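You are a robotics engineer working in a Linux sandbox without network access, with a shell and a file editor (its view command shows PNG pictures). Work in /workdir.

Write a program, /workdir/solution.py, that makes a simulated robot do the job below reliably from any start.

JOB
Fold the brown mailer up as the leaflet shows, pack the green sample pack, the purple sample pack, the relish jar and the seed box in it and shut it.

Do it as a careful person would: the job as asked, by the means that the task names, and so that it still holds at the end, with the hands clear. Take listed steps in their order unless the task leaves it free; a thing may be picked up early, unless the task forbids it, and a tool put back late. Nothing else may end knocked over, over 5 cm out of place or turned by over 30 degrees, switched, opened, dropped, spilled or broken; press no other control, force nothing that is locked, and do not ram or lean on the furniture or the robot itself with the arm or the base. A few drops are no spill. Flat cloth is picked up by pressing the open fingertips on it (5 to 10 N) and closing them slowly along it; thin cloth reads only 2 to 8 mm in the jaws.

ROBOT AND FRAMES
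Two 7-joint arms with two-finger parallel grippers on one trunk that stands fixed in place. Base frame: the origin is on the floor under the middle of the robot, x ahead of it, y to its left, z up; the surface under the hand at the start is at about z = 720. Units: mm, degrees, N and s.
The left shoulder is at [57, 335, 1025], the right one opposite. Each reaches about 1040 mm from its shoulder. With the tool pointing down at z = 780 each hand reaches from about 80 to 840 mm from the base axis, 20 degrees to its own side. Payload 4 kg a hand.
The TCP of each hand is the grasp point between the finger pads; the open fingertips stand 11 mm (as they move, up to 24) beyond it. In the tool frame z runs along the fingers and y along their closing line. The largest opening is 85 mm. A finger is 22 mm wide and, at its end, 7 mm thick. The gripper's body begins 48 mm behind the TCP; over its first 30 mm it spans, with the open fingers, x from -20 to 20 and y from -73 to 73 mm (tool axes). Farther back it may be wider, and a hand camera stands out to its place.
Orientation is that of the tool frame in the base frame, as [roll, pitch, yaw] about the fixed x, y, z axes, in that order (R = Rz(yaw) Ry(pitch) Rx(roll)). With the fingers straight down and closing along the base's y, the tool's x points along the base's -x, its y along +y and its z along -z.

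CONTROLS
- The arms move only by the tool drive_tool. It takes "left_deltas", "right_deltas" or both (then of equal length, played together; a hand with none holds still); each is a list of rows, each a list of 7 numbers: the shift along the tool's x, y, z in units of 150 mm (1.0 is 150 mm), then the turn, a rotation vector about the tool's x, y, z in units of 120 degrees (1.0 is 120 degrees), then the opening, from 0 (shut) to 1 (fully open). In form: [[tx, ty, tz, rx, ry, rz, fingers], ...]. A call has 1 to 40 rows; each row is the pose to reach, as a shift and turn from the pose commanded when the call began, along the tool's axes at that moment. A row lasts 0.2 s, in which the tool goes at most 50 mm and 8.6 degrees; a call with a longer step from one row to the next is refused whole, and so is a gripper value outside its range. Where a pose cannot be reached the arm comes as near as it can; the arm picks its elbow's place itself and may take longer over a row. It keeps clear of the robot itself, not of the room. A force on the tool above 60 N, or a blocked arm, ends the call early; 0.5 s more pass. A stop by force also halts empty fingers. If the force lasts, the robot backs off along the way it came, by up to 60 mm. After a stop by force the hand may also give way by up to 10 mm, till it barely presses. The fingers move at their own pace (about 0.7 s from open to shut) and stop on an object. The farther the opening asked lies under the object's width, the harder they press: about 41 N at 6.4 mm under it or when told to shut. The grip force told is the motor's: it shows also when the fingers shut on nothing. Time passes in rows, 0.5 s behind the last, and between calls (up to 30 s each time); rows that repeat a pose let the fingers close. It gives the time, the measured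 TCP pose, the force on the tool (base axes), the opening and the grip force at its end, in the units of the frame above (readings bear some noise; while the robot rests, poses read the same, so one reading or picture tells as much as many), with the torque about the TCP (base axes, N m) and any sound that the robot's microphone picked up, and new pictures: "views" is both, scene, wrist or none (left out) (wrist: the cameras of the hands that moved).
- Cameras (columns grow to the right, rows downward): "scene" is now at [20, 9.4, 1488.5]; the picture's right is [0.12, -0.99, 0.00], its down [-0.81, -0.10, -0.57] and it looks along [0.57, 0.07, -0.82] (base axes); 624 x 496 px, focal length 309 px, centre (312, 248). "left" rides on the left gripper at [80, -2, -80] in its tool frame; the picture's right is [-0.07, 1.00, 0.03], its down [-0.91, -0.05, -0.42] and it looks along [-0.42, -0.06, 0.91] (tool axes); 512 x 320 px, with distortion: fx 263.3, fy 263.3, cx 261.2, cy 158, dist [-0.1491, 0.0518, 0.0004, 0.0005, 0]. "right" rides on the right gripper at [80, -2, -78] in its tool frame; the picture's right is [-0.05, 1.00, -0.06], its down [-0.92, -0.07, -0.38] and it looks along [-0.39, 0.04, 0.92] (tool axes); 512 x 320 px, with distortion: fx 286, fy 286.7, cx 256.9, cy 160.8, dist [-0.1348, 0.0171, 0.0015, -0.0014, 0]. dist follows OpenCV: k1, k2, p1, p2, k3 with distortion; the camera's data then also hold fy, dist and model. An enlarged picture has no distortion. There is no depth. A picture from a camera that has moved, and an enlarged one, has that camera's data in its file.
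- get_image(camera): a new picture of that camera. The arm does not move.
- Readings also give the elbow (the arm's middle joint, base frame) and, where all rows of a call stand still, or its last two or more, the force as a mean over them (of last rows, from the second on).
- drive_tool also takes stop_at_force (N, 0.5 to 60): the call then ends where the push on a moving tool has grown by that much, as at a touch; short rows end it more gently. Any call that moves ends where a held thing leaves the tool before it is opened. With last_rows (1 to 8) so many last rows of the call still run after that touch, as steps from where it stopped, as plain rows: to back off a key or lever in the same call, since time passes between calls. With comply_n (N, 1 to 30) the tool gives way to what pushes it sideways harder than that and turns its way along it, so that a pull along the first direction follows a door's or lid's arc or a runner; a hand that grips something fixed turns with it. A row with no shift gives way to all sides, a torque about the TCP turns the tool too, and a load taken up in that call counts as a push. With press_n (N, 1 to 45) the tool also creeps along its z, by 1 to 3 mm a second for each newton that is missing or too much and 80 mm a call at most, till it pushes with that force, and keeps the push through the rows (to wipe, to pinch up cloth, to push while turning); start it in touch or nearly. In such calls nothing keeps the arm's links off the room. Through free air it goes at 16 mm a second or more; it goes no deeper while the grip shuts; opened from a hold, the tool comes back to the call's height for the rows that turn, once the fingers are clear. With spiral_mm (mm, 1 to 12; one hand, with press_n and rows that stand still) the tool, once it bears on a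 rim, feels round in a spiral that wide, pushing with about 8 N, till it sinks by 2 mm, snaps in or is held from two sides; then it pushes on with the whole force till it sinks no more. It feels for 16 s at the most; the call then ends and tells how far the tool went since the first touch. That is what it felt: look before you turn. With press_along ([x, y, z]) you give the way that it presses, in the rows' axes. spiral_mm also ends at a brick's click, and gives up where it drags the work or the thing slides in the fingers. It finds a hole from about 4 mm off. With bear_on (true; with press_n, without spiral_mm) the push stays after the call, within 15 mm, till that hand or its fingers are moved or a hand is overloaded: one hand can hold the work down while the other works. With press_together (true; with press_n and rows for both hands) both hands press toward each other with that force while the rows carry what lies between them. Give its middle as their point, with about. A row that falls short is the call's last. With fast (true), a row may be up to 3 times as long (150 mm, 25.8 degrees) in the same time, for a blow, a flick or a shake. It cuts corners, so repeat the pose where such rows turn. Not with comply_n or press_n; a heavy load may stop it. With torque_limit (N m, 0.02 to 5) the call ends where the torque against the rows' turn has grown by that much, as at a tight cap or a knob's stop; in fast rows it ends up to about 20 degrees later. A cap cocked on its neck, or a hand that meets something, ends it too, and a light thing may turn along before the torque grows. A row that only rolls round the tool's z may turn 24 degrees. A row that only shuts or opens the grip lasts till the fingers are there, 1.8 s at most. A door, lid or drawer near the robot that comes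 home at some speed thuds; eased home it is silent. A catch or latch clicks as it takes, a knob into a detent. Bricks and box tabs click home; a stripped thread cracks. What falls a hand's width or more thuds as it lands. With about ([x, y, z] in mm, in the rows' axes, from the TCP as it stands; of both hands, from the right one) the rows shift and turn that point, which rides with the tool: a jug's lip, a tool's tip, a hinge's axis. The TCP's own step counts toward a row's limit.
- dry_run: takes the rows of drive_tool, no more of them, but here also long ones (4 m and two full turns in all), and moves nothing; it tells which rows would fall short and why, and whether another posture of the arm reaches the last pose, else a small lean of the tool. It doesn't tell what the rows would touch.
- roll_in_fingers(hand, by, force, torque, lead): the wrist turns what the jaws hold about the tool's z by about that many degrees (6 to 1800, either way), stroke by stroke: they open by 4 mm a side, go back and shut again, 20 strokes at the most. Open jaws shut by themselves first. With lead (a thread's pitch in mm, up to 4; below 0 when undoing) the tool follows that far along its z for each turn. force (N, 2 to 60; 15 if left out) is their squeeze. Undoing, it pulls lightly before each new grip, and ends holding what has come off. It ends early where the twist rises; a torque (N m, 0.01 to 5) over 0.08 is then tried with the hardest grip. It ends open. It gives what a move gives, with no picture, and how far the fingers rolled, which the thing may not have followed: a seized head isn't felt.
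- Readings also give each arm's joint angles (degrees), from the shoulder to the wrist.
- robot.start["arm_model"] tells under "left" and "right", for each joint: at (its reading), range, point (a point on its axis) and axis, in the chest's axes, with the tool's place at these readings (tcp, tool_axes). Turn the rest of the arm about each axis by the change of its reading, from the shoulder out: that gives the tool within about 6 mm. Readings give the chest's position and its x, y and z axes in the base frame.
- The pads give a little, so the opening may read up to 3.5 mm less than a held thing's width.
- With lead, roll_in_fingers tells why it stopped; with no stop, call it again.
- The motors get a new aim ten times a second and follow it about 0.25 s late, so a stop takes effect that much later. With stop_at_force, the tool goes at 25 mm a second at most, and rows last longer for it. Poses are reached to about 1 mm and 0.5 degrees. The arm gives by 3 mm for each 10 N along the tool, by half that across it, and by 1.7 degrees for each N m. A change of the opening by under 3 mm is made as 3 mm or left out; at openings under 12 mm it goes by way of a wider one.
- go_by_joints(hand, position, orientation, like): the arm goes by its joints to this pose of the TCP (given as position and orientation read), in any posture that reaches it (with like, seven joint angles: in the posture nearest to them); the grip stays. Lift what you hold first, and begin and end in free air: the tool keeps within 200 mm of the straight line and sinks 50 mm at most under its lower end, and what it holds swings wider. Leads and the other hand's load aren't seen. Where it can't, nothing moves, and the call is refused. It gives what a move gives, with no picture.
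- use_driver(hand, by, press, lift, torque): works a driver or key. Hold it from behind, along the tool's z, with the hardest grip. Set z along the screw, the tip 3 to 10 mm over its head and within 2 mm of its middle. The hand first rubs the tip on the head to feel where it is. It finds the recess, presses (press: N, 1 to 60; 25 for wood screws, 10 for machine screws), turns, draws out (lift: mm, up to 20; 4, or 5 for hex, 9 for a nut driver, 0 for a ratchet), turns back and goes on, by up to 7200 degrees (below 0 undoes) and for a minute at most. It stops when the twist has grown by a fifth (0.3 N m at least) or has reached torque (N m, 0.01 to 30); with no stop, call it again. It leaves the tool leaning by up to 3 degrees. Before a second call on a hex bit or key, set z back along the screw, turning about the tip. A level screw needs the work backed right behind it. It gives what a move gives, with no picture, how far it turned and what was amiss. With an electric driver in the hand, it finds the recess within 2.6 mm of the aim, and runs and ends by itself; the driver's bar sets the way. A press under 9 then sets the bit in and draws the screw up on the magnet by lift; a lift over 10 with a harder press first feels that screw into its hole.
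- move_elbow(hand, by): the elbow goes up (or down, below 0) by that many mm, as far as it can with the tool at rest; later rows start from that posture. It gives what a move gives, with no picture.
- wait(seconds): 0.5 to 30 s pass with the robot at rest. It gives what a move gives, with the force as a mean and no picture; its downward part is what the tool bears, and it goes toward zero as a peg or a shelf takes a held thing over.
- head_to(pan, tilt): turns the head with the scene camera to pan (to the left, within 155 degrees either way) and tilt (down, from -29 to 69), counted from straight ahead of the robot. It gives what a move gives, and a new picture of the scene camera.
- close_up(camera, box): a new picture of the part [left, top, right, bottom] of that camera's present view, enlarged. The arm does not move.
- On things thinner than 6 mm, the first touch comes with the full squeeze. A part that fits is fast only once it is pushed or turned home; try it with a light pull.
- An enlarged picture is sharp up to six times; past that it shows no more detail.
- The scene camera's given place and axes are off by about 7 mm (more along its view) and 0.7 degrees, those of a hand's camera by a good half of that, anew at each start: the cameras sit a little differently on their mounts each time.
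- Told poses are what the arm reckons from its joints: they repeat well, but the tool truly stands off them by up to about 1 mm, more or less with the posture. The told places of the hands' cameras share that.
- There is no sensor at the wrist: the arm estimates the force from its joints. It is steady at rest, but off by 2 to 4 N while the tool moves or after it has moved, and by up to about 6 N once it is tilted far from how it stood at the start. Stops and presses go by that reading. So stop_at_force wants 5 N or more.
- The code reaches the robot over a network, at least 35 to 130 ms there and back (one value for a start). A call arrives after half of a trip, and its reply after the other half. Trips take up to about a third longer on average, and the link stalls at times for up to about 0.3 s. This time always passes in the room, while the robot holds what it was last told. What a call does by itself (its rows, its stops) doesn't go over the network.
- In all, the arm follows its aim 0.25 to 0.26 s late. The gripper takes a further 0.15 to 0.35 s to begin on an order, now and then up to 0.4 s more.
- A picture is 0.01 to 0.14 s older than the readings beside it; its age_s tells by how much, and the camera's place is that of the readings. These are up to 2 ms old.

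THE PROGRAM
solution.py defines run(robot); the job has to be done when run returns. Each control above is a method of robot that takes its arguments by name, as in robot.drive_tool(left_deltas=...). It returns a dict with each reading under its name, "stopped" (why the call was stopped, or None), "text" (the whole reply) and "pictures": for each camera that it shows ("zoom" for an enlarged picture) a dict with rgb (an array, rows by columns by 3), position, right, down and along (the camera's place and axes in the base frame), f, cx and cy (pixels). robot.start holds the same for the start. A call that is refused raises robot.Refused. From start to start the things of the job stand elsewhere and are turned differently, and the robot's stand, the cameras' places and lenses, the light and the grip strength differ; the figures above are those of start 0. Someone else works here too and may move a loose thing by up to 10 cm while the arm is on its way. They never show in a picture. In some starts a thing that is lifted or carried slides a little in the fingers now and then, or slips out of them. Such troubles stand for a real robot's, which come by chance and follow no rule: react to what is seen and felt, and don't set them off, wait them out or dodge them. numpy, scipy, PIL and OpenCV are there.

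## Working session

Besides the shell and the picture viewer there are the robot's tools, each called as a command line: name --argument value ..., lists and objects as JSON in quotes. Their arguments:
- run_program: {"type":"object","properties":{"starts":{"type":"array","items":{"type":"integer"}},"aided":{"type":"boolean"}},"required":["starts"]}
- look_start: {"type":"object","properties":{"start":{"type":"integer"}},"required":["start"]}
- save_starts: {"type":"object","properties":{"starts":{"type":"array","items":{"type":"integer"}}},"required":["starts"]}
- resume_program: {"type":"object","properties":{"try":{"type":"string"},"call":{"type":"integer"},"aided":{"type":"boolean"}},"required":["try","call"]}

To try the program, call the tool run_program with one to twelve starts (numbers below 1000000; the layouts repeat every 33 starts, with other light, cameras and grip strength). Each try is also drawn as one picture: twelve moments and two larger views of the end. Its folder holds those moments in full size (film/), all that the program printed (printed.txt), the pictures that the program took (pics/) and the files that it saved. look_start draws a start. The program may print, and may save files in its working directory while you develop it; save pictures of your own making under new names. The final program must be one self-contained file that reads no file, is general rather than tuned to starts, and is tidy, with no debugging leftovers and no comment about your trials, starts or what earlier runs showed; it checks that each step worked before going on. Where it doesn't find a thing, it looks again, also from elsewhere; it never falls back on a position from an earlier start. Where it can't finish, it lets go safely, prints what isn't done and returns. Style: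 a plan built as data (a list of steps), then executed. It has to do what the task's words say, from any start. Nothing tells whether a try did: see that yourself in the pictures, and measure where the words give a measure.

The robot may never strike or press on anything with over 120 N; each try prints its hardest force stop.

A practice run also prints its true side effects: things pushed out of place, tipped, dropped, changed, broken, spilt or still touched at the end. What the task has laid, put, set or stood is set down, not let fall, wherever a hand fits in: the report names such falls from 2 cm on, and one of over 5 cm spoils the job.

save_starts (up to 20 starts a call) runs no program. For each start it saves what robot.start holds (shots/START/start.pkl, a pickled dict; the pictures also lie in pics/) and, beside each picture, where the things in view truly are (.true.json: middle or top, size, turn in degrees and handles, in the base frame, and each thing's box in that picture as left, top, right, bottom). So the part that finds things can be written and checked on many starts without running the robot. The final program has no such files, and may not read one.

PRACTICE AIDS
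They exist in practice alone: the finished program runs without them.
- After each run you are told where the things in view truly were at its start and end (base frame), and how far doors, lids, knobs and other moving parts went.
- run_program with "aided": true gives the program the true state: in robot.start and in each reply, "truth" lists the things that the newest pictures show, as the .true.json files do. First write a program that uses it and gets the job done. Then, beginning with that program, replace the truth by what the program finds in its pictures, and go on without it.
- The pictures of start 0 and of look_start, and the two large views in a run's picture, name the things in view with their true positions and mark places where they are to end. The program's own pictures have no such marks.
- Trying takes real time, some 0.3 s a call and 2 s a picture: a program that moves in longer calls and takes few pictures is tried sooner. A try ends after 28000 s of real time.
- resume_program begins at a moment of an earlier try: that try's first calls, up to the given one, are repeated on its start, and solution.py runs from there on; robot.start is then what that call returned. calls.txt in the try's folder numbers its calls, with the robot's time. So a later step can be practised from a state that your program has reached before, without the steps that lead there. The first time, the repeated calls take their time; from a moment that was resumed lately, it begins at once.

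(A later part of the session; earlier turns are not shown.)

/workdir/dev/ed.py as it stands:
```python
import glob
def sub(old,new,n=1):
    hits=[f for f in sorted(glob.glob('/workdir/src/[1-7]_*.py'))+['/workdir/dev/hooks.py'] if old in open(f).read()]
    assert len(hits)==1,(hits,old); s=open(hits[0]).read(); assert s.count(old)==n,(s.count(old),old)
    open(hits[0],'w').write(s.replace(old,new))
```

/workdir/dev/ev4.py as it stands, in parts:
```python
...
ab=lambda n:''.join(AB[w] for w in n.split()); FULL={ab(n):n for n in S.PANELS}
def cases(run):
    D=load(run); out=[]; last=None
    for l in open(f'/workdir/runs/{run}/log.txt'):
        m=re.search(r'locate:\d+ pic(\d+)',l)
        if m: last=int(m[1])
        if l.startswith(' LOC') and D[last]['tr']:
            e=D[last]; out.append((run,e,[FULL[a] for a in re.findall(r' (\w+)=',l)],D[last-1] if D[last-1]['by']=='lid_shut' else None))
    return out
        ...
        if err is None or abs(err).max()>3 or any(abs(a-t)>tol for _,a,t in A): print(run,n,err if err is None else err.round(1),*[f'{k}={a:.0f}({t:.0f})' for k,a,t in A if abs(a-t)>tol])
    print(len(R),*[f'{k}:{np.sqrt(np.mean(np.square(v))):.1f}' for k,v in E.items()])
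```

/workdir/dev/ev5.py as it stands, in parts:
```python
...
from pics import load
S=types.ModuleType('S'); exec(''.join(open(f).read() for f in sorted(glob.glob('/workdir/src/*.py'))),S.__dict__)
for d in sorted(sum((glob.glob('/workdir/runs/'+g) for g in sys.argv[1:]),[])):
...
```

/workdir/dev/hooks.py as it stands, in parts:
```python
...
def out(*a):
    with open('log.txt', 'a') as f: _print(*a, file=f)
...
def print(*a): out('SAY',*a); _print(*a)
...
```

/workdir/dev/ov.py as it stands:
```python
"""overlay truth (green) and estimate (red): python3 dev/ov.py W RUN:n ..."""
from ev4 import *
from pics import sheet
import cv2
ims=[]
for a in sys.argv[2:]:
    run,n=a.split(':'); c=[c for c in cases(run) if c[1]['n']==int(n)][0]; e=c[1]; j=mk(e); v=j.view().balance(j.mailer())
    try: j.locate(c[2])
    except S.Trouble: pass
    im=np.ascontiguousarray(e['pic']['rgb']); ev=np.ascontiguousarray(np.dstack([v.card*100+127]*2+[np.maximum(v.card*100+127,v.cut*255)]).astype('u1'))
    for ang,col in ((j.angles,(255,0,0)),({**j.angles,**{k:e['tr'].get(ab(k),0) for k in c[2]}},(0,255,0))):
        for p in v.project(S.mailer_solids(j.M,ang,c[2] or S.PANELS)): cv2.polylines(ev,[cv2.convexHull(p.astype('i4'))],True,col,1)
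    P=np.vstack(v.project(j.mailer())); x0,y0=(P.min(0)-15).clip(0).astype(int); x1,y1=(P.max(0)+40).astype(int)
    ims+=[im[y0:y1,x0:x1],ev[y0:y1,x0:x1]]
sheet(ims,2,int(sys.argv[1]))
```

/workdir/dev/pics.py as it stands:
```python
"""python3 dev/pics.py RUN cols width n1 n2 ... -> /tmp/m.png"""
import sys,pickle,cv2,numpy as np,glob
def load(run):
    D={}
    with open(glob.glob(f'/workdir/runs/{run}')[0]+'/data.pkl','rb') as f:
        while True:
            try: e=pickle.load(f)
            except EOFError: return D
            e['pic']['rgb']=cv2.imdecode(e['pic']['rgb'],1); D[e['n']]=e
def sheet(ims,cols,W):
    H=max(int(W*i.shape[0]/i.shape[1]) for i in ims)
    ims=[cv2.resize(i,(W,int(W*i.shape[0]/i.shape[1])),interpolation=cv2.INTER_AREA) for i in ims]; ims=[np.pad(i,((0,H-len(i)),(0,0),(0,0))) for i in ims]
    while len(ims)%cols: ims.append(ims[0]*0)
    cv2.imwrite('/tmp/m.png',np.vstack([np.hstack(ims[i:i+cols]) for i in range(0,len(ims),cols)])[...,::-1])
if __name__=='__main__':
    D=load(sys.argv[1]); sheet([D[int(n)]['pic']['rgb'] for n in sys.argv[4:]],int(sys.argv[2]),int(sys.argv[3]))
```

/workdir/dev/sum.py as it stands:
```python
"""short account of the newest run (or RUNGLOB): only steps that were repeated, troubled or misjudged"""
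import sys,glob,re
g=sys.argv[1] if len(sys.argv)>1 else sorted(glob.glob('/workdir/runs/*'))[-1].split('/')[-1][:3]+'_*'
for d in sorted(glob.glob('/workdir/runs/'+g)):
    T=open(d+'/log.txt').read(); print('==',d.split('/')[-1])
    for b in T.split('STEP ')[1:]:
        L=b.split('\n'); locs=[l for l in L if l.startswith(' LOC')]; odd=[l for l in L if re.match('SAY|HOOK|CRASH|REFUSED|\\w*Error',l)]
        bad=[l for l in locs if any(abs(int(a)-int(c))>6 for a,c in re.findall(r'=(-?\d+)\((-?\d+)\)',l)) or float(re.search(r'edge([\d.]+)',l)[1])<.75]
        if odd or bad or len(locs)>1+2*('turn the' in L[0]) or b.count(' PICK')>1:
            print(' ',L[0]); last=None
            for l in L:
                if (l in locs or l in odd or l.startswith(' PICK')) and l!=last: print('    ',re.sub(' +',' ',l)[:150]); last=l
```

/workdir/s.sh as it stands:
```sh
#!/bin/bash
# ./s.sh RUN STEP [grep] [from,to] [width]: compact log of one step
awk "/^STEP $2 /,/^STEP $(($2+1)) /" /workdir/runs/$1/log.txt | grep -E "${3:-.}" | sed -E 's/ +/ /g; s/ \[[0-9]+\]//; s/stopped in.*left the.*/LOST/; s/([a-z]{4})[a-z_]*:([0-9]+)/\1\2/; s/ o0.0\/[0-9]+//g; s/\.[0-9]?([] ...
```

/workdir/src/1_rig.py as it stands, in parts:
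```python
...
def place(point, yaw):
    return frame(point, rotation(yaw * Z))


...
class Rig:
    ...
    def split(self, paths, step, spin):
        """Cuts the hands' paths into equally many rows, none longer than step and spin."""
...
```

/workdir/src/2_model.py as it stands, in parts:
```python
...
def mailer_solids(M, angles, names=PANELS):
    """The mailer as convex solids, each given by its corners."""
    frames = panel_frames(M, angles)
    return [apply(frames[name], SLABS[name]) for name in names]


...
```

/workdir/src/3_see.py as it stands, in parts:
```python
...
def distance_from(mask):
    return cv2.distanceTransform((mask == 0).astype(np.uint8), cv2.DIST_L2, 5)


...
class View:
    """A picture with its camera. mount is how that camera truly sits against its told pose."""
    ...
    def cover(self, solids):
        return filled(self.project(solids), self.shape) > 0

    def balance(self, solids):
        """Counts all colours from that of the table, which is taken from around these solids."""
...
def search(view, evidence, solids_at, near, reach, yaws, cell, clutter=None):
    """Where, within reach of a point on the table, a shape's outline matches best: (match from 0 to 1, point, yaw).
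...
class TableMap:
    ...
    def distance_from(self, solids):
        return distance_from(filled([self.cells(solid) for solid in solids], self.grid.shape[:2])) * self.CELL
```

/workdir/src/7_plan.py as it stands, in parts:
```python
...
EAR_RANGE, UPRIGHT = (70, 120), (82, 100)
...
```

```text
truly, at the start (base frame, mm): brown mailer middle [680.0, 17.0, 714.0], turned 87.0 degrees; sample pack middle [450.0, -129.0, 728.0], turned -161.0 degrees; brown mailer inside top [676.0, 17.0, 715.0], turned 87.0 degrees; sample pack middle [632.0, 335.0, 728.0], turned -166.0 degrees; relish jar middle [540.0, 236.0, 729.0], turned 176.0 degrees; seed box middle [542.0, -320.0, 721.0], turned 39.0 degrees; brown mailer right lid wing middle [516.0, 135.0, 714.0], turned to 0.0 degrees (shut 90.0, open 0.0); brown mailer left lid wing middle [504.0, -82.0, 714.0], turned to 0.0 degrees (shut 90.0, open 0.0); brown mailer right back ear middle [603.0, 141.0, 714.0], turned to 0.0 degrees (shut 90.0, open 0.0); brown mailer left back ear middle [589.0, -98.0, 714.0], turned to 0.0 degrees (shut 90.0, open 0.0); brown mailer left inner wall middle [669.0, -175.0, 714.0], turned to 0.0 degrees (shut 90.0, open 0.0); brown mailer left wall top middle [671.0, -143.0, 714.0], turned to 0.0 degrees (shut 90.0, open 0.0); brown mailer lid middle [511.0, 26.0, 714.0], turned to -0.0 degrees (shut 90.0, open 0.0); brown mailer left outer wall middle [673.0, -111.0, 714.0], turned to -0.0 degrees (shut 90.0, open 0.0); brown mailer tuck flap middle [431.0, 31.0, 714.0], turned to -0.0 degrees (shut 90.0, open 0.0); brown mailer right wall top middle [689.0, 176.0, 714.0], turned to 0.0 degrees (shut 90.0, open 0.0)
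truly, at the end (base frame, mm): brown mailer middle [507.0, -63.0, 714.0], turned -91.0 degrees; sample pack middle [524.0, -7.0, 731.0], turned -91.0 degrees; brown mailer inside top [511.0, -63.0, 715.0], turned -91.0 degrees; sample pack middle [523.0, -121.0, 731.0], turned 89.0 degrees; relish jar middle [536.0, -64.0, 732.0], turned 28.0 degrees; spray bottle middle [413.0, 521.0, 847.0], turned -178.0 degrees; brown mailer right wall top middle [505.0, -158.0, 772.0], turned to 93.4 degrees (shut 90.0, open 0.0); brown mailer right front ear middle [473.0, -158.0, 742.0], turned to 89.5 degrees (shut 90.0, open 0.0); brown mailer right outer wall middle [505.0, -162.0, 743.0], turned to 89.5 degrees (shut 90.0, open 0.0); brown mailer right lid wing middle [506.0, -147.0, 748.0], turned to 98.0 degrees (shut 90.0, open 0.0); brown mailer right inner wall middle [505.0, -154.0, 743.0], turned to 85.8 degrees (shut 90.0, open 0.0); brown mailer right back ear middle [536.0, -159.0, 741.0], turned to 89.5 degrees (shut 90.0, open 0.0); brown mailer lid middle [507.0, -63.0, 770.0], turned to 91.4 degrees (shut 90.0, open 0.0); brown mailer front wall middle [450.0, -62.0, 743.0], turned to 89.3 degrees (shut 90.0, open 0.0); brown mailer tuck flap middle [453.0, -62.0, 742.0], turned to 88.2 degrees (shut 90.0, open 0.0); brown mailer left wall top middle [508.0, 32.0, 772.0], turned to 92.8 degrees (shut 90.0, open 0.0)
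truly, parts that move: brown mailer right lid wing turns from 90 (shut) to 0 (open) degrees: 0 at the start, -0.2 to 165.4 on the way, 98 at the end; brown mailer left lid wing turns from 90 (shut) to 0 (open) degrees: 0 at the start, -0.6 to 167.1 on the way, 98 at the end; brown mailer right back ear turns from 90 (shut) to 0 (open) degrees: 0 at the start, -38.6 to 153 on the way, 89.5 at the end; brown mailer left back ear turns from 90 (shut) to 0 (open) degrees: 0 at the start, -38.6 to 155.3 on the way, 89.5 at the end; brown mailer left inner wall turns from 90 (shut) to 0 (open) degrees: 0 at the start, 0 to 110.8 on the way, 86.5 at the end; brown mailer left wall top turns from 90 (shut) to 0 (open) degrees: 0 at the start, 0 to 95.7 on the way, 92.8 at the end; brown mailer lid turns from 90 (shut) to 0 (open) degrees: -0 at the start, -4.4 to 91.4 on the way, 91.4 at the end; brown mailer left outer wall turns from 90 (shut) to 0 (open) degrees: -0 at the start, -0.1 to 91 on the way, 89.5 at the end
Trying to clear the green sample pack out of the way: the fingers found no green sample pack
The mailer is folded, packed and shut.

start 8: the program ran to its end; ended at 864 s after 444 calls; force stops 0; side effects: none; picture: runs/043_start8/film.png
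truly, at the start (base frame, mm): brown mailer middle [529.0, -70.0, 716.0], turned 3.0 degrees; sample pack middle [756.0, -256.0, 730.0], turned -14.0 degrees; brown mailer inside top [529.0, -66.0, 717.0], turned 3.0 degrees; sample pack middle [737.0, 228.0, 730.0], turned -106.0 degrees; relish jar middle [614.0, 235.0, 731.0], turned -41.0 degrees; seed box middle [551.0, -271.0, 723.0], turned -11.0 degrees; brown mailer tuck flap middle [517.0, 180.0, 716.0], turned to -0.0 degrees (shut 90.0, open 0.0); brown mailer lid middle [521.0, 100.0, 716.0], turned to -0.0 degrees (shut 90.0, open 0.0); brown mailer front wall middle [533.0, -155.0, 716.0], turned to 0.0 degrees (shut 90.0, open 0.0); brown mailer right front ear middle [653.0, -148.0, 716.0], turned to -0.0 degrees (shut 90.0, open 0.0); brown mailer left lid wing middle [413.0, 95.0, 716.0], turned to 0.0 degrees (shut 90.0, open 0.0); brown mailer right lid wing middle [629.0, 106.0, 716.0], turned to 0.0 degrees (shut 90.0, open 0.0); brown mailer back wall middle [525.0, 16.0, 716.0], turned to -0.0 degrees (shut 90.0, open 0.0); brown mailer left front ear middle [413.0, -159.0, 716.0], turned to -0.0 degrees (shut 90.0, open 0.0); brown mailer right outer wall middle [656.0, -63.0, 716.0], turned to -0.0 degrees (shut 90.0, open 0.0); brown mailer left back ear middle [405.0, 9.0, 716.0], turned to 0.0 degrees (shut 90.0, open 0.0)
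truly, at the end (base frame, mm): brown mailer middle [495.0, -59.0, 716.0], turned -92.0 degrees; sample pack middle [516.0, -2.0, 733.0], turned -92.0 degrees; brown mailer inside top [499.0, -59.0, 717.0], turned -92.0 degrees; sample pack middle [511.0, -116.0, 733.0], turned -92.0 degrees; relish jar middle [527.0, -60.0, 734.0], turned 165.0 degrees; brown mailer right wall top middle [490.0, -154.0, 774.0], turned to 88.0 degrees (shut 90.0, open 0.0); brown mailer right front ear middle [459.0, -153.0, 744.0], turned to 89.5 degrees (shut 90.0, open 0.0); brown mailer right outer wall middle [490.0, -157.0, 745.0], turned to 89.5 degrees (shut 90.0, open 0.0); brown mailer right lid wing middle [491.0, -143.0, 750.0], turned to 99.2 degrees (shut 90.0, open 0.0); brown mailer right inner wall middle [491.0, -150.0, 745.0], turned to 91.3 degrees (shut 90.0, open 0.0); brown mailer right back ear middle [521.0, -155.0, 743.0], turned to 89.5 degrees (shut 90.0, open 0.0); keeper bar middle [462.0, 504.0, 719.0], turned 47.0 degrees; brown mailer lid middle [495.0, -59.0, 771.0], turned to 91.4 degrees (shut 90.0, open 0.0); brown mailer left wall top middle [499.0, 36.0, 774.0], turned to 92.7 degrees (shut 90.0, open 0.0); brown mailer front wall middle [438.0, -57.0, 744.0], turned to 89.3 degrees (shut 90.0, open 0.0); brown mailer tuck flap middle [441.0, -57.0, 743.0], turned to 88.2 degrees (shut 90.0, open 0.0)
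truly, parts that move: brown mailer tuck flap turns from 90 (shut) to 0 (open) degrees: -0 at the start, -0 to 106.1 on the way, 88.2 at the end; brown mailer lid turns from 90 (shut) to 0 (open) degrees: -0 at the start, -4.3 to 91.4 on the way, 91.4 at the end; brown mailer front wall turns from 90 (shut) to 0 (open) degrees: 0 at the start, 0 to 157 on the way, 89.3 at the end; brown mailer right front ear turns from 90 (shut) to 0 (open) degrees: -0 at the start, -65.7 to 171.8 on the way, 89.5 at the end; brown mailer left lid wing turns from 90 (shut) to 0 (open) degrees: 0 at the start, -0.5 to 166.7 on the way, 98.4 at the end; brown mailer right lid wing turns from 90 (shut) to 0 (open) degrees: 0 at the start, -0.2 to 167.6 on the way, 99.2 at the end; brown mailer back wall turns from 90 (shut) to 0 (open) degrees: -0 at the start, -0.1 to 152.8 on the way, 91 at the end; brown mailer left front ear turns from 90 (shut) to 0 (open) degrees: -0 at the start, -65.7 to 172 on the way, 89.5 at the end
Trying to pack the seed box: the seed box is no longer where it was
Trying to pack the seed box: the seed box is no longer where it was
Trying to pack the seed box: the seed box is no longer where it was
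The mailer is folded, packed and shut.
```

```bash
cd /workdir && python3 dev/sum.py '043_*' | grep -vE "LOC.*(bE|lidWg)=|fold the (left|right) (ears|wing)" | cut -c1-130 | head -120
```

```text
== 043_start1
  3 #22 [40] clear the purple sample pack out of the way
      PICK purp right 90 0 0 False
     SAY Trying to clear the purple sample pack out of the way: stopped in row 14 (right hand): the held thing left the tool; the 
  9 #96 [184] crease the tuck flap
     SAY Trying to crease the tuck flap: a pose was out of reach
      LOC [ 0.3 -0.8 0.1] edge0.94 tuck=0(0)
     SAY Trying to crease the tuck flap: a pose was out of reach
      LOC [ 0.2 -0.8 0.1] edge0.93 tuck=0(0)
     SAY Trying to crease the tuck flap: a pose was out of reach
      LOC [ 0.2 -0.7 0.1] edge0.94 tuck=0(0)
== 043_start19
  19 #290 [585] pack the purple sample pack
      PICK purp left 270 18 0 True
     SAY Trying to pack the purple sample pack: stopped in row 2 (left hand): the held thing left the tool; the commanded pose is 
      LOC [-0.1 -0.4 0.4] edge0.98
      PICK purp left 270 18 0 True
      LOC [-0.1 0.1 0.4] edge0.97
  20 #327 [644] pack the relish jar
      PICK reli left 210 18 0 True
     SAY Trying to pack the relish jar: the fingers found no relish jar
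      LOC [-0. 0.1 0.4] edge0.98
      PICK reli left 210 18 0 True
      LOC [-0.2 -0.2 -0.5] edge0.97
  24 #402 [783] tuck the flap in and shut the lid
      LOC [-0.4 -0.3 -0.1] edge0.97 lid=90(91)
      LOC [-0.3 -0.3 -0.1] edge0.97 lid=90(91)
     SAY The mailer is folded, packed and shut.
== 043_start24
  21 #334 [654] pack the seed box
      PICK seed right 0 15 0 False
      PICK seed right 180 0 0 True
      LOC [ 0.8 -0.2 -0.2] edge0.83
  24 #391 [772] tuck the flap in and shut the lid
      LOC [ 0.1 -0.7 -0.4] edge0.92 lid=90(91)
      LOC [ 0.1 -0.7 -0.5] edge0.92 lid=90(91)
     SAY The mailer is folded, packed and shut.
== 043_start26
  24 #367 [743] tuck the flap in and shut the lid
      LOC [ 0.5 0.2 -0.1] edge0.93 lid=90(91)
     SAY The mailer is folded, packed and shut.
== 043_start27
  24 #378 [768] tuck the flap in and shut the lid
      LOC [0.3 0.6 0.3] edge0.98 lid=90(91)
      LOC [0.1 0.8 0.3] edge0.98 lid=90(91)
     SAY The mailer is folded, packed and shut.
== 043_start4
  24 #362 [756] tuck the flap in and shut the lid
      LOC [ 0.4 -0.3 -0.3] edge0.98 lid=90(91)
      LOC [ 0.3 -0.3 -0.3] edge0.98 lid=90(91)
     SAY The mailer is folded, packed and shut.
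== 043_start5
  5 #52 [81] clear the seed box out of the way
      PICK seed left 90 -15 0 False
     SAY Trying to clear the seed box out of the way: the fingers found no seed box
      PICK seed left 270 -15 0 False
  9 #122 [221] crease the tuck flap
      LOC [-0.3 0.2 0. ] edge0.91 tuck=26(34)
  10 #133 [246] raise the back wall
  16 #225 [451] roll the left inner wall in
     SAY After trying to roll the left inner wall in: the mailer is not in sight
      LOC [ 1.9 -0.1 -0.3] edge0.58 LoW=91(90)
  19 #343 [646] pack the purple sample pack
      PICK purp left 270 18 0 True
     SAY Trying to pack the purple sample pack: stopped in row 3 (left hand): the held thing left the tool; the commanded pose is 
      LOC [ 1.6 -0.2 -0.4] edge0.87
      PICK purp left 270 18 0 True
      LOC [ 1.5 -0.6 -0.4] edge0.87
  24 #435 [811] tuck the flap in and shut the lid
      LOC [ 0.7 -0.3 -0.5] edge0.92 lid=90(92)
      LOC [ 0.7 -0.2 -0.4] edge0.92 lid=90(92)
     SAY The mailer is folded, packed and shut.
== 043_start6
  2 #21 [38] clear the green sample pack out of the way
      PICK gree left 270 -15 0 False
     SAY Trying to clear the green sample pack out of the way: the fingers found no green sample pack
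      PICK gree right 90 15 0 False
  21 #349 [693] pack the seed box
      PICK seed left 180 15 0 False
      PICK seed left 180 0 0 True
      LOC [-0. -0.1 -0.4] edge0.92
  24 #405 [810] tuck the flap in and shut the lid
      LOC [-1.3 0.1 0.1] edge0.94 lid=90(91)
      LOC [-1.2 0.2 0. ] edge0.94 lid=90(91)
     SAY The mailer is folded, packed and shut.
== 043_start8
  21 #344 [680] pack the seed box
      PICK seed right 0 0 0 True
     SAY Trying to pack the seed box: the seed box is no longer where it was
      LOC [ 1.4 0.3 -0.2] edge0.90
      PICK seed right 0 0 0 True
     SAY Trying to pack the seed box: the seed box is no longer where it was
      LOC [ 1.4 0.3 -0.2] edge0.90
      PICK seed right 0 0 0 True
     SAY Trying to pack the seed box: the seed box is no longer where it was
      LOC [ 1.4 0.2 -0.2] edge0.92
      PICK seed right 0 0 0 True
      LOC [ 1.4 0.3 -0.2] edge0.91
  24 #417 [794] tuck the flap in and shut the lid
      LOC [-0. -0.2 -0.5] edge0.92 lid=90(91)
      LOC [ 0.1 -0.1 -0.5] edge0.94 lid=90(91)
     SAY The mailer is folded, packed and shut.
== 043_start9
  18 #280 [587] pack the green sample pack
      PICK gree right 90 18 0 True
     SAY Trying to pack the green sample pack: stopped in row 2 (right hand): the held thing left the tool; the commanded pose is 
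      LOC [ 0.6 0.7 -0.1] edge0.99
      PICK gree right 90 18 0 True
     SAY Trying to pack the green sample pack: stopped in row 5 (right hand): the held thing left the tool; the commanded pose is 
      LOC [ 0.5 0.7 -0.1] edge0.99
      PICK gree right 90 18 0 True
     SAY Trying to pack the green sample pack: stopped in row 2 (right hand): the held thing left the tool; the commanded pose is 
      LOC [ 0.6 0.7 -0.1] edge0.99
      PICK gree right 90 18 0 True
      LOC [ 0.3 1.3 -0.1] edge1.00
  24 #428 [850] tuck the flap in and shut the lid
      LOC [0.4 1. 0. ] edge0.97 lid=90(91)
      LOC [0.5 1. 0. ] edge0.97 lid=90(91)
     SAY The mailer is folded, packed and shut.
```

```bash
cd /workdir && ./s.sh 043_start5 12 . 1,40 170; ./s.sh 043_start5 10 LOC;  ./s.sh 043_start19 19 . 1,60 150
```

```text
STEP 12 #157 fold the left ears in
 #158 fron884 r[42 -61 25] F[0 0 0] o26.1/0 
 #159 fron885 r[41 -56 25] F[1 -1 0] o2.7/28 
 #160 fron888 r[41 -56 25] F[4 -4 18] o2.7/28 M=505,-42,716y-90t0
 #161 fold1008 l[-111 -104 25] F[-3 -1 -1] 
 #162 fold1009 l[-60 -37 25] F[-3 1 0] M=506,-42,716y-91t0 LfE=171
 #163 fold1010 
 #164 fold1011 l[-190 -0 70] F[-3 -1 1] LfE=94
 #165 fron890 r[41 -55 25] F[1 -1 0] o2.7/28 
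 #166 fron891 r[41 -56 26] F[1 -1 -1] o26.1/0 
 #167 fron892 r[42 -107 129] F[0 1 0] o26.1/0 
 #168 go_home260 lJ[-62,20,-84,92,20,85,86] rJ[-62,23,-88,92,23,86,83] 
 #171 loca706 pic29 
 LOC [-0 0 0] edge0.82 LbE=92(-18) LfE=96(94) bW=86(86) fW=89(90)
STEP 13 #171 fold the right ears in
 LOC [ 0 0 -0] edge0.72 bW=90(89) LbE=97(-18) RbE=-19(-18)
STEP 19 #290 pack the purple sample pack
 #291 look729 pic34 
 SEE purp s [617 291] y76 w35 m0.85 err[-1 -2] y1 w0.6
 PICK purp left 270 18 0 True
 #292 pick1297 l[-360 143 104] F[-1 -1 0] o85.1/0 
 #293 pick1298 pic35 
 SEE purp l [620 293] y78 w38 m0.79 err[ 1 -0] y3 w3.5
 #294 pick1303 l[-366 132 62] F[-1 1 2] o56.4/0 
 #295 pick1304 l[-368 120 25 ] F[-1 1 1] o56.4/0 
 #296 pick1307 l[-368 120 22] F[-1 1 1] o39.3/0 
 #297 pick1307 l[-368 119 22] F[-1 1 1] o36.3/0 
 #298 pick1307 l[-368 119 22 ] F[0 1 2] o31.4/31 
 #299 set_down1346 l[-368 119 37] F[0 0 -1] o32.7/0 LOST
SAY Trying to pack the purple sample pack: LOST
 #300 let_go:1494 l[-368 119 38] F[-1 0 -1] o38.9/0 
 #301 let_go:1495 l[-363 141 105] F[-1 1 0] o38.9/0 
 #302 let_go:1496 l[-364 140 238] F[1 -1 0] o38.9/0 
 #303 let_go:1494 r[261 -82 351] F[2 1 1] o46.5/0 
 #304 let_go:1495 r[261 -82 422] F[0 -1 -2] o46.5/0 
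 #305 let_go:1496 r[261 -82 421] F[0 -1 -2] o46.5/0 
 #306 go_home260 lJ[-28,5,-31,93,2,81,107] rJ[-63,22,-88,92,22,86,83] 
 #309 loca706 pic36 
 LOC [-0 -0 0] edge0.98
 #310 look729 pic37 
 SEE purp s [618 292] y76 w34 m0.82 err[-0 -1] y1 w-0.5
 #311 look729 pic38 
 SEE purp s [618 292] y75 w34 m0.82 err[-0 -1] y0 w-0.6
 PICK purp left 270 18 0 True
 #312 pick1297 l[-360 143 104] F[1 -1 0] o85.1/0 
 #313 pick1298 pic39 
 SEE purp l [621 294] y76 w36 m0.77 err[2 0] y1 w1.5
 #314 pick1303 l[-366 134 62] F[0 2 1] o54.5/0 
 #315 pick1304 l[-369 122 25] F[-1 0 1] o54.5/0 
 #316 pick1307 l[-370 121 22] F[-1 0 1] o37.3/0 
 #317 pick1307 l[-369 121 22] F[-1 0 1] o34.3/0 sam[619,295,734]y75t0
 #318 pick1307 l[-370 121 22] F[-1 0 1] o31.7/1 sam[619,296,734]y76t0
 #319 pick1307 l[-369 121 22] F[-1 0 1] o30.0/10 
 #320 set_down1346 l[51 -13 89] F[1 -1 1] o30.0/10 sam[478,-122,802]y-92t0
 #321 set_down1350 l[56 15 25] F[0 -2 3] o30.0/10 sam[507,-128,737]y-92t0
 #322 set_down1356 l[56 15 24] F[1 -1 3] o36.3/0 M=490,-72,718y-92t0 sam[507,-129,737]y-92t0
 #323 set_down1358 l[56 -31 167] F[2 0 1] o36.3/0 
 #324 go_home260 lJ[-62,24,-90,92,24,87,81] 
 #326 loca706 pic40 
 LOC [-0 0 0] edge0.97
 #327 look729 pic41 
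 SEE purp s [ 506 -128] y87 w34 m0.69 err[-0 0] y-1 w-1.0
STEP 20 #327 pack the relish jar
```

```bash
cd /workdir; cat > dev/grips.py <<'EOF'
"""the closing of the fingers in each pick: python3 dev/grips.py KINDREGEX RUNGLOB..."""
import sys,glob,re
for d in sorted(sum((glob.glob('/workdir/runs/'+g) for g in sys.argv[2:]),[])):
    try: T=open(d+'/log.txt').read()
    except OSError: continue
    for b in T.split(' PICK ')[1:]:
        b=b.split('go_home')[0]
        if not re.match(sys.argv[1],b): continue
        m=re.search(r'SEE.* w([\d.]+) m.* y(-?\d+) w(-?[\d.]+)',b); P=re.findall(r'pick:\d+ .\[\S+ \S+ ([\d.]+) ?\].* o(\S+)',b)[2:]
        if not P or not m: continue
        S=re.findall(r'set_down:\d+.* o(\S+)',b)
        print(d[-7:].split('t')[-1],*b.split('\n')[0].split()[2:5],f'W{float(m[1])-float(m[3]):.1f} z{float(P[-1][0]):.0f}',*[p[1] for p in P[-3:]],'>',S[0] if S else '','LOST'*('left the tool' in b))
EOF
python3 dev/grips.py 'gree|purp' '043_*' '041_*' | paste - - | column -t -s$'\t'
```

```text
(no output)
```

```bash
cd /workdir && python3 dev/grips.py 'gree|purp' '043_*' '041_*' | sed 's/ 90 / /; s/ 270 / /' | paste - - ; python3 dev/ov.py 620 043_start5:29 043_start19:35
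```

```text
134 0 0 W35.0 z22 52.1/0 32.8/5 > 32.8/4 	134 -15 0 W35.0 z22 54.3/0 33.9/1 32.8/8 > 32.8/8 
134 18 0 W35.0 z22 52.9/0 36.4/0 31.6/6 > 31.6/7 	134 18 0 W35.0 z22 54.0/0 34.4/0 32.8/8 > 32.8/7 
17 0 0 W35.0 z22 51.3/0 32.4/9 > 32.4/9 	17 -50 0 W35.0 z21 55.2/0 35.1/0 30.3/33 > 32.4/0 LOST
17 -50 0 W35.0 z22 33.9/0 31.5/2 30.3/10 > 30.3/9 	17 18 0 W35.0 z22 52.5/0 33.3/6 > 33.3/6 
17 18 0 W35.0 z22 35.1/0 31.5/1 30.3/9 > 30.3/9 	23 0 -15 0 W34.0 z23 85.2/0 65.7/8 > 65.7/8 
23 180 -40 0 W34.0 z20 72.4/0 69.2/0 67.2/1 >  	23 18 0 W34.0 z22 52.0/0 33.1/4 32.4/12 > 32.4/12 
23 180 -40 0 W34.0 z20 71.2/0 68.4/0 66.8/2 >  	23 180 -40 0 W34.0 z20 71.2/0 68.4/0 66.4/4 >  
23 180 -40 0 W34.0 z20 71.2/0 68.0/0 66.8/3 >  	23 180 -40 0 W34.0 z21 68.4/0 66.8/3 66.8/3 >  LOST
23 180 -40 0 W34.0 z22 71.2/0 67.6/0 66.0/5 > 66.0/4 	23 18 0 W34.0 z22 53.6/0 34.1/1 32.8/8 > 32.8/9 
26 0 -18 W38.0 z22 54.5/0 35.3/8 > 35.3/7 	26 0 -40 0 W38.0 z22 85.1/0 73.6/4 72.3/10 > 71.9/10 
26 18 0 W38.0 z22 54.8/0 36.3/5 > 37.0/5 	26 18 0 W38.0 z22 54.8/0 36.3/8 > 36.3/8 
27 0 0 W38.0 z23 56.3/0 35.8/1 35.2/8 > 35.2/8 	3 -15 0 W36.0 z22 52.6/0 34.6/6 > 34.6/6 
3 18 0 W36.0 z22 53.3/0 34.9/4 33.8/12 > 33.8/12 	3 18 0 W36.0 z22 54.7/0 35.3/2 34.6/9 > 33.8/9 
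68 0 0 W35.0 z22 52.1/0 33.5/6 > 33.5/6 	68 -15 0 W35.0 z22 53.2/0 34.0/4 33.2/10 > 33.2/11 
68 18 0 W35.0 z22 53.2/0 34.0/4 33.2/10 > 33.2/11 	68 18 0 W35.0 z22 55.1/0 34.3/0 34.0/5 > 34.0/5 
9 -40 0 W34.0 z23 51.2/0 32.8/5 > 32.8/5 	1 0 0 W34.0 z22 36.5/0 33.6/0 32.3/8 > 29.1/0 LOST
19 18 0 W35.0 z23 52.8/0 34.6/0 33.7/5 > 33.7/5 	19 18 0 W35.0 z22 39.3/0 36.3/0 31.4/31 > 32.7/0 LOST
19 18 0 W35.0 z22 34.3/0 31.7/1 30.0/10 > 30.0/10 	24 0 0 W35.0 z22 51.9/0 35.1/0 32.8/5 > 32.8/4 
24 18 0 W35.0 z22 34.7/0 33.5/4 32.8/10 > 32.8/10 	24 18 0 W35.0 z22 36.7/0 34.3/0 32.8/7 > 32.8/8 
26 0 -18 W38.0 z22 54.5/0 37.0/1 35.6/7 > 35.6/7 	26 0 -40 0 W38.0 z22 75.6/0 73.6/4 71.9/10 > 71.9/10 
26 18 0 W38.0 z22 55.1/0 37.6/0 36.3/6 > 36.3/6 	26 18 0 W38.0 z22 54.1/0 37.6/1 36.3/7 > 36.3/6 
27 0 0 W38.0 z22 38.4/0 36.8/3 35.8/11 > 35.8/10 	27 18 0 W38.0 z22 56.0/0 38.1/0 37.1/5 > 37.1/5 
27 18 0 W38.0 z22 57.3/0 39.0/0 36.8/8 > 37.1/4 	4 18 0 W38.0 z22 56.4/0 38.4/0 36.8/5 > 36.8/4 
4 18 0 W38.0 z22 40.4/0 37.2/3 36.0/10 > 36.0/10 	5 15 0 W36.0 z22 37.2/0 35.7/4 34.5/14 > 34.5/15 
5 0 0 W36.0 z22 37.2/0 34.8/2 33.6/11 > 33.6/11 	5 18 0 W36.0 z22 54.0/0 36.3/1 35.1/7 > 35.1/8 
5 18 0 W36.0 z22 55.2/0 38.4/0 33.3/26 > 36.3/1 LOST	5 18 0 W36.0 z22 37.2/0 34.8/2 33.6/9 > 33.6/10 
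6 -15 0 W38.0 z21 31.3/0 28.4/0 25.2/0 >  	6 15 0 W38.0 z22 55.3/0 37.2/0 36.4/6 > 36.4/5 
6 18 0 W38.0 z22 38.1/0 36.4/4 35.5/13 > 35.5/14 	6 18 0 W38.0 z22 54.4/0 37.6/1 36.0/8 > 36.0/8 
8 -15 0 W36.0 z22 35.8/0 34.6/4 33.6/10 > 33.6/10 	8 -15 0 W36.0 z21 36.5/0 34.9/2 33.9/8 > 33.9/8 
8 18 0 W36.0 z22 52.8/0 35.2/1 34.6/6 > 34.6/5 	8 18 0 W36.0 z22 36.5/0 34.9/3 33.9/10 > 33.9/10 
9 -28 0 W34.0 z22 51.2/0 34.4/0 32.8/5 > 32.8/5 	9 18 0 W34.0 z22 52.4/0 35.1/0 32.3/7 > 32.3/0 LOST
9 18 0 W34.0 z22 52.4/0 35.1/0 32.3/7 > 34.4/0 LOST	9 18 0 W34.0 z22 51.2/0 34.4/0 29.5/18 > 36.4/1 LOST
9 18 0 W34.0 z22 33.2/0 31.2/2 30.4/8 > 30.4/8 	9 18 0 W34.0 z22 34.4/0 32.8/4 32.1/12 > 32.1/11 Traceback (most recent call last):
  File "/workdir/dev/ov.py", line 7, in <module>
    run,n=a.split(':'); c=[c for c in cases(run) if c[1]['n']==int(n)][0]; e=c[1]; j=mk(e); v=j.view().balance(j.mailer())
                          ~~~~~~~~~~~~~~~~~~~~~~~~~~~~~~~~~~~~~~~~~~~~^^^
IndexError: list index out of range
```

View /tmp/m.png

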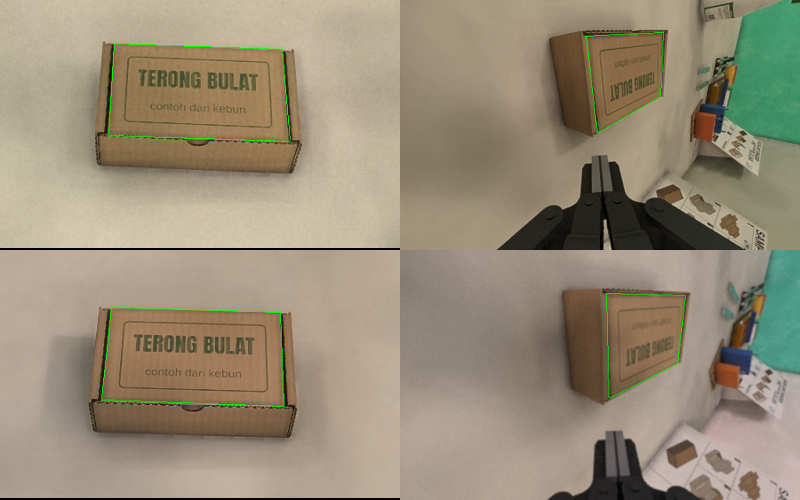

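```bash
cd /workdir && cat dev/ov.py dev/pics.py | head -50; ./s.sh 043_start5 10 pic; python3 - <<'EOF'
import sys; sys.path.insert(0,'dev')
from pics import load
import cv2,numpy as np
a=load('043_start5')[29]['pic']['rgb']; D=load('043_start19'); b=D[35]['pic']['rgb']
e=[e for e in load('043_start26').values() if e['by']=='pick']
c=e[1]['pic']['rgb']
r=np.vstack([cv2.resize(x[110:250,130:400],(480,248),interpolation=cv2.INTER_CUBIC) for x in (b,c)])
a=cv2.resize(a,(int(a.shape[1]*496/a.shape[0]),496))
cv2.imwrite('/tmp/m.png',np.hstack([a,r])[...,::-1])
EOF
```

```text
"""overlay truth (green) and estimate (red): python3 dev/ov.py W RUN:n ..."""
from ev4 import *
from pics import sheet
import cv2
ims=[]
for a in sys.argv[2:]:
    run,n=a.split(':'); c=[c for c in cases(run) if c[1]['n']==int(n)][0]; e=c[1]; j=mk(e); v=j.view().balance(j.mailer())
    try: j.locate(c[2])
    except S.Trouble: pass
    im=np.ascontiguousarray(e['pic']['rgb']); ev=np.ascontiguousarray(np.dstack([v.card*100+127]*2+[np.maximum(v.card*100+127,v.cut*255)]).astype('u1'))
    for ang,col in ((j.angles,(255,0,0)),({**j.angles,**{k:e['tr'].get(ab(k),0) for k in c[2]}},(0,255,0))):
        for p in v.project(S.mailer_solids(j.M,ang,c[2] or S.PANELS)): cv2.polylines(ev,[cv2.convexHull(p.astype('i4'))],True,col,1)
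    P=np.vstack(v.project(j.mailer())); x0,y0=(P.min(0)-15).clip(0).astype(int); x1,y1=(P.max(0)+40).astype(int)
    ims+=[im[y0:y1,x0:x1],ev[y0:y1,x0:x1]]
sheet(ims,2,int(sys.argv[1]))
"""python3 dev/pics.py RUN cols width n1 n2 ... -> /tmp/m.png"""
import sys,pickle,cv2,numpy as np,glob
def load(run):
    D={}
    with open(glob.glob(f'/workdir/runs/{run}')[0]+'/data.pkl','rb') as f:
        while True:
            try: e=pickle.load(f)
            except EOFError: return D
            e['pic']['rgb']=cv2.imdecode(e['pic']['rgb'],1); D[e['n']]=e
def sheet(ims,cols,W):
    H=max(int(W*i.shape[0]/i.shape[1]) for i in ims)
    ims=[cv2.resize(i,(W,int(W*i.shape[0]/i.shape[1])),interpolation=cv2.INTER_AREA) for i in ims]; ims=[np.pad(i,((0,H-len(i)),(0,0),(0,0))) for i in ims]
    while len(ims)%cols: ims.append(ims[0]*0)
    cv2.imwrite('/tmp/m.png',np.vstack([np.hstack(ims[i:i+cols]) for i in range(0,len(ims),cols)])[...,::-1])
if __name__=='__main__':
    D=load(sys.argv[1]); sheet([D[int(n)]['pic']['rgb'] for n in sys.argv[4:]],int(sys.argv[2]),int(sys.argv[3]))
 #147 loca706 pic27 
```

View /tmp/m.png

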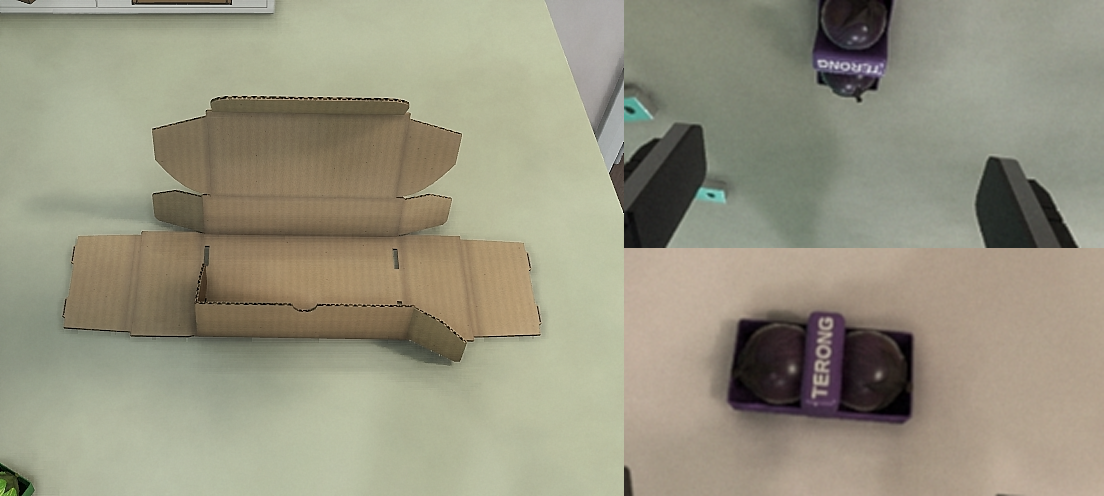

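```bash
cd /workdir && ls runs/043_start19; python3 - <<'EOF'
import sys; sys.path.insert(0,'dev')
from pics import load
D=load('043_start19')
for n in (35,36,41,max(D)-3):
    print(n,[t for t in D[n]['truth'] if t['name']=='sample pack'][-1:])
for r in ('043_start19','043_start9','043_start5','043_start1','041_start17','043_start26','043_start24','041_start23','041_start68'):
    D=load(r); e=D[8]; print(r,[(t['size'],round(t['centre'][2]-e['M'][2,3],1)) for t in e['truth'] if t['name']=='sample pack'],round(e['tr']['M']['centre'][2]-e['M'][2,3],1))
EOF
python3 dev/ov.py 500 043_start5:27
```

```text
calls.txt
data.pkl
film
film.png
log.txt
pics
printed.txt
solution.py
states.pkl
35 [{'name': 'sample pack', 'centre': [619.0, 294.0, 734.0], 'size': [35.0, 70.0, 35.0], 'yaw': 75.0, 'tilt': 0, 'foot_top_z': [717.0, 752.0]}]
36 [{'name': 'sample pack', 'centre': [619.0, 294.0, 734.0], 'size': [35.0, 70.0, 35.0], 'yaw': 75.0, 'tilt': 0, 'foot_top_z': [717.0, 752.0]}]
41 [{'name': 'sample pack', 'centre': [507.0, -129.0, 737.0], 'size': [35.0, 70.0, 35.0], 'yaw': -92.0, 'tilt': 0, 'foot_top_z': [720.0, 755.0]}]
55 [{'name': 'sample pack', 'centre': [511.0, -129.0, 737.0], 'size': [35.0, 70.0, 35.0], 'yaw': -92.0, 'tilt': 0, 'foot_top_z': [720.0, 755.0]}]
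043_start19 [([35.0, 70.0, 35.0], np.float64(17.4)), ([35.0, 70.0, 35.0], np.float64(17.4))] 1.4
043_start9 [([34.0, 68.0, 35.0], np.float64(17.7)), ([34.0, 68.0, 35.0], np.float64(17.7))] 1.7
043_start5 [([36.0, 73.0, 33.0], np.float64(16.3)), ([36.0, 73.0, 33.0], np.float64(16.3))] 1.3
043_start1 [([34.0, 68.0, 35.0], np.float64(17.0)), ([34.0, 68.0, 35.0], np.float64(17.0))] 1.0
041_start17 [([35.0, 69.0, 33.0], np.float64(16.1)), ([35.0, 69.0, 33.0], np.float64(16.1))] 1.1
043_start26 [([38.0, 75.0, 31.0], np.float64(15.1)), ([38.0, 75.0, 31.0], np.float64(15.1))] 1.1
043_start24 [([35.0, 69.0, 36.0], np.float64(16.8)), ([35.0, 69.0, 36.0], np.float64(16.8))] 0.8
041_start23 [([34.0, 68.0, 34.0], np.float64(17.3)), ([34.0, 68.0, 34.0], np.float64(17.3))] 1.3
041_start68 [([35.0, 69.0, 35.0], np.float64(17.7)), ([35.0, 69.0, 35.0], np.float64(17.7))] 1.7
```

View /tmp/m.png

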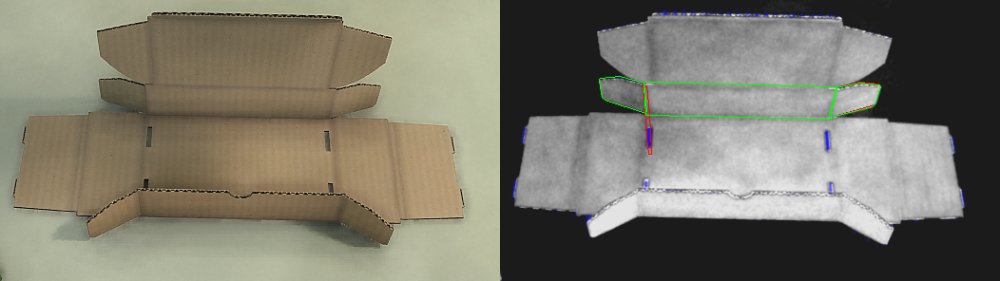

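```bash
cd /workdir && ls shots | wc -l && cat > dev/chroma.py <<'EOF'
import sys,glob,types,pickle,json
import numpy as np
S=types.ModuleType('S'); exec(''.join(open(f).read() for f in sorted(glob.glob('/workdir/src/*.py'))),S.__dict__)
o=[]
for n in sorted(int(d.split('/')[-1]) for d in glob.glob('/workdir/shots/*')):
    st=pickle.load(open(f'/workdir/shots/{n}/start.pkl','rb')); T=json.load(open(glob.glob(f'/workdir/shots/{n}/pics/*scene.true.json')[0]))
    T=T if isinstance(T,list) else T['things']; m=[t for t in T if t['name']=='brown mailer']
    if not m: continue
    m=m[0]; sol=S.mailer_solids(S.place(np.subtract(m['centre'],(0,0,1.5)),m['yaw']),S.FLAT)
    v=S.View(st['pictures']['scene'],'scene',np.zeros(6)).balance(sol); c=v.cover(sol)&(v.dark<1)
    o.append(f"{n}:{np.median(v.yellow[c])*100:.0f},{-np.median(v.green[c])*100:.0f},{np.median(v.dark[c])*100:.0f}")
print(*o)
EOF
python3 dev/chroma.py
```

```text
41
0:19,11,33 1:17,20,21 2:25,14,25 3:23,11,21 4:22,11,34 5:19,14,14 6:18,9,22 7:23,8,20 8:18,16,29 9:33,12,38 10:30,15,13 11:23,10,26 12:25,10,23 13:25,15,24 14:22,10,21 15:22,17,36 16:21,16,23 17:22,13,23 18:22,19,27 19:20,13,20 20:23,15,45 21:22,18,18 22:21,16,34 23:23,12,35 24:17,11,11 25:20,13,19 26:28,11,36 27:25,13,24 28:29,13,31 29:22,9,17 30:25,11,21 31:14,15,35 32:20,16,19 35:22,11,31 45:27,15,44 61:23,11,15 68:21,19,27 78:23,10,36 94:26,11,23 127:21,18,36 160:20,15,36
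```

```bash
cd /workdir && nproc && cat > dev/chroma2.py <<'EOF'
from ev4 import *
import cv2
def stats(c):
    run,e,panels,side=c; cv2.setNumThreads(1); m=e['tr']['M']; M=S.place((*m['centre'][:2],e['M'][2,3]),m['yaw'])
    ang={n:e['tr'].get(ab(n),0) for n in S.PANELS}; sol=S.mailer_solids(M,ang); v=S.View(e['pic'],'scene',e['mounts']['scene']).balance(sol)
    cover=v.cover(sol); d=S.distance_from(cover); ring=(d>5)&(d<45); out=[]
    parts=[cv2.erode(v.cover(S.mailer_solids(M,ang,[n])).astype('u1'),np.ones((7,7)))>0 for n in S.PANELS if n.endswith(('ear','wing','flap'))]
    for k,kd in VAR:
        w=v.yellow-k*v.green+kd*np.clip(v.dark,0,0.8); lvl=np.median(w[cover]); w=cv2.GaussianBlur(w/lvl,(0,0),3)
        out.append((min([np.median(w[p]) for p in parts if p.sum()>150]+[1]),np.percentile(w[ring],98)))
    return run,out
VAR=[(0,0),(1,0),(2,0),(4,0),(20,0),(1,.15),(2,.2),(2,.4),(4,.5)]
if __name__=='__main__':
    C=[c for d in sorted(glob.glob('/workdir/runs/04[013]_*')) for c in cases(d.split('/')[-1]) if any(p.endswith('ear') for p in c[2])]
    R=Pool(os.cpu_count()).map(stats,C,1); print(VAR)
    for r in sorted({r for r,_ in R}):
        A=np.array([o for q,o in R if q==r]); print(r[2:].replace('start',''),*[f'{a*100:.0f}/{b*100:.0f}' for a,b in zip(A[:,:,0].min(0),A[:,:,1].max(0))])
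EOF
python3 dev/chroma2.py
```

```text
2
[(0, 0), (1, 0), (2, 0), (4, 0), (20, 0), (1, 0.15), (2, 0.2), (2, 0.4), (4, 0.5)]
0_20 80/15 75/12 73/12 67/13 56/14 85/17 82/17 89/23 85/21
0_3 90/7 84/8 81/9 78/11 74/15 89/14 87/15 84/21 83/20
0_68 71/14 70/10 70/11 69/11 68/12 80/14 78/14 85/21 81/18
1_134 67/93 66/85 65/84 65/101 63/118 73/97 72/99 79/111 76/121
1_17 75/11 70/11 68/12 65/12 62/13 79/15 77/15 83/25 80/21
1_23 77/17 66/18 59/19 53/21 42/24 79/18 74/18 84/25 77/22
1_26 72/46 67/70 63/85 60/102 53/133 77/72 75/84 83/83 79/95
1_27 72/24 69/21 58/20 52/22 42/26 79/24 74/23 85/32 75/28
1_3 89/7 83/8 79/10 76/12 71/16 90/14 88/15 85/20 84/20
1_68 70/14 66/11 65/11 64/11 63/12 76/14 74/14 81/21 77/18
1_9 85/7 80/10 74/13 65/16 49/22 88/16 84/19 92/25 84/26
3_1 97/16 96/13 96/12 96/11 95/11 96/20 96/18 94/23 95/20
3_19 72/22 65/20 53/20 39/22 19/24 76/23 73/22 82/31 74/27
3_24 59/114 54/115 52/116 50/116 47/117 68/119 66/119 77/122 72/121
3_26 75/48 69/74 65/90 60/108 52/139 80/75 77/87 85/87 81/99
3_27 69/23 68/21 67/20 61/21 54/25 77/24 76/23 83/32 80/28
3_4 82/8 77/16 74/21 71/26 66/34 88/18 85/22 90/27 88/29
3_5 65/18 59/15 56/14 54/14 51/13 77/15 73/14 85/26 79/20
3_6 63/14 57/16 54/18 50/21 37/26 71/25 69/24 79/36 73/32
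3_8 83/13 78/11 77/11 75/11 69/12 89/17 87/16 90/22 89/20
3_9 83/8 79/10 77/13 70/17 57/22 87/17 85/20 91/25 85/27
```

```bash
cd /workdir && sed -i "s/    print(len(R),/    print(np.array([r[2] for r in R if r[2] is not None]).mean(0).round(2),np.array([r[2] for r in R if r[2] is not None]).std(0).round(2),len(R),/" dev/ev4.py && (time python3 dev/ev4.py '043_*' 14) 2>&1 | tail -22 | grep -v '^$\|user\|sys'; cat > /tmp/e.py <<'EOF'
import sys; sys.path.insert(0,'/workdir/dev')
from ed import sub
sub('''        level = np.clip(np.median(self.yellow[cover]) / 2 if cover.any() else 0, 0.12, 0.22)
        self.card = np.clip((self.yellow / level - 1) / 0.8, -1, 1).astype(np.float32)
''','''        brown = self.yellow - 0.7 * self.green + 0.15 * np.clip(self.dark, 0, 0.8)
        level = np.clip(np.median(brown[cover]) / 2 if cover.any() else 0, 0.13, 0.25)
        self.card = np.clip((brown / level - 1) / 0.8, -1, 1).astype(np.float32)
''')
sub("            if now >= EAR_RANGE[0]:","            if job.retries and now >= EAR_RANGE[0]:")
EOF
python3 /tmp/e.py;  python3 dev/ev4.py '043_*' 14 | tail -22
```

```text
043_start5 27 [ 0.4  0.4 -0.3] LbE=97(-18)
043_start5 29 [-0.3  0.3  0.4] LbE=92(-18)
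[ 0.44  0.08 -0.09] [0.59 0.5  0.29] 202 fW:0.6 fE:1.5 tuck:4.0 bW:0.6 bE:27.3 oW:1.1 iW:1.3 lidWg:8.0 lid:1.4
real	0m20.924s
[-0.19  0.12 -0.07] [0.57 0.49 0.29] 202 fW:0.4 fE:1.5 tuck:2.0 bW:0.7 bE:4.9 oW:0.9 iW:1.1 lidWg:6.0 lid:1.4
```

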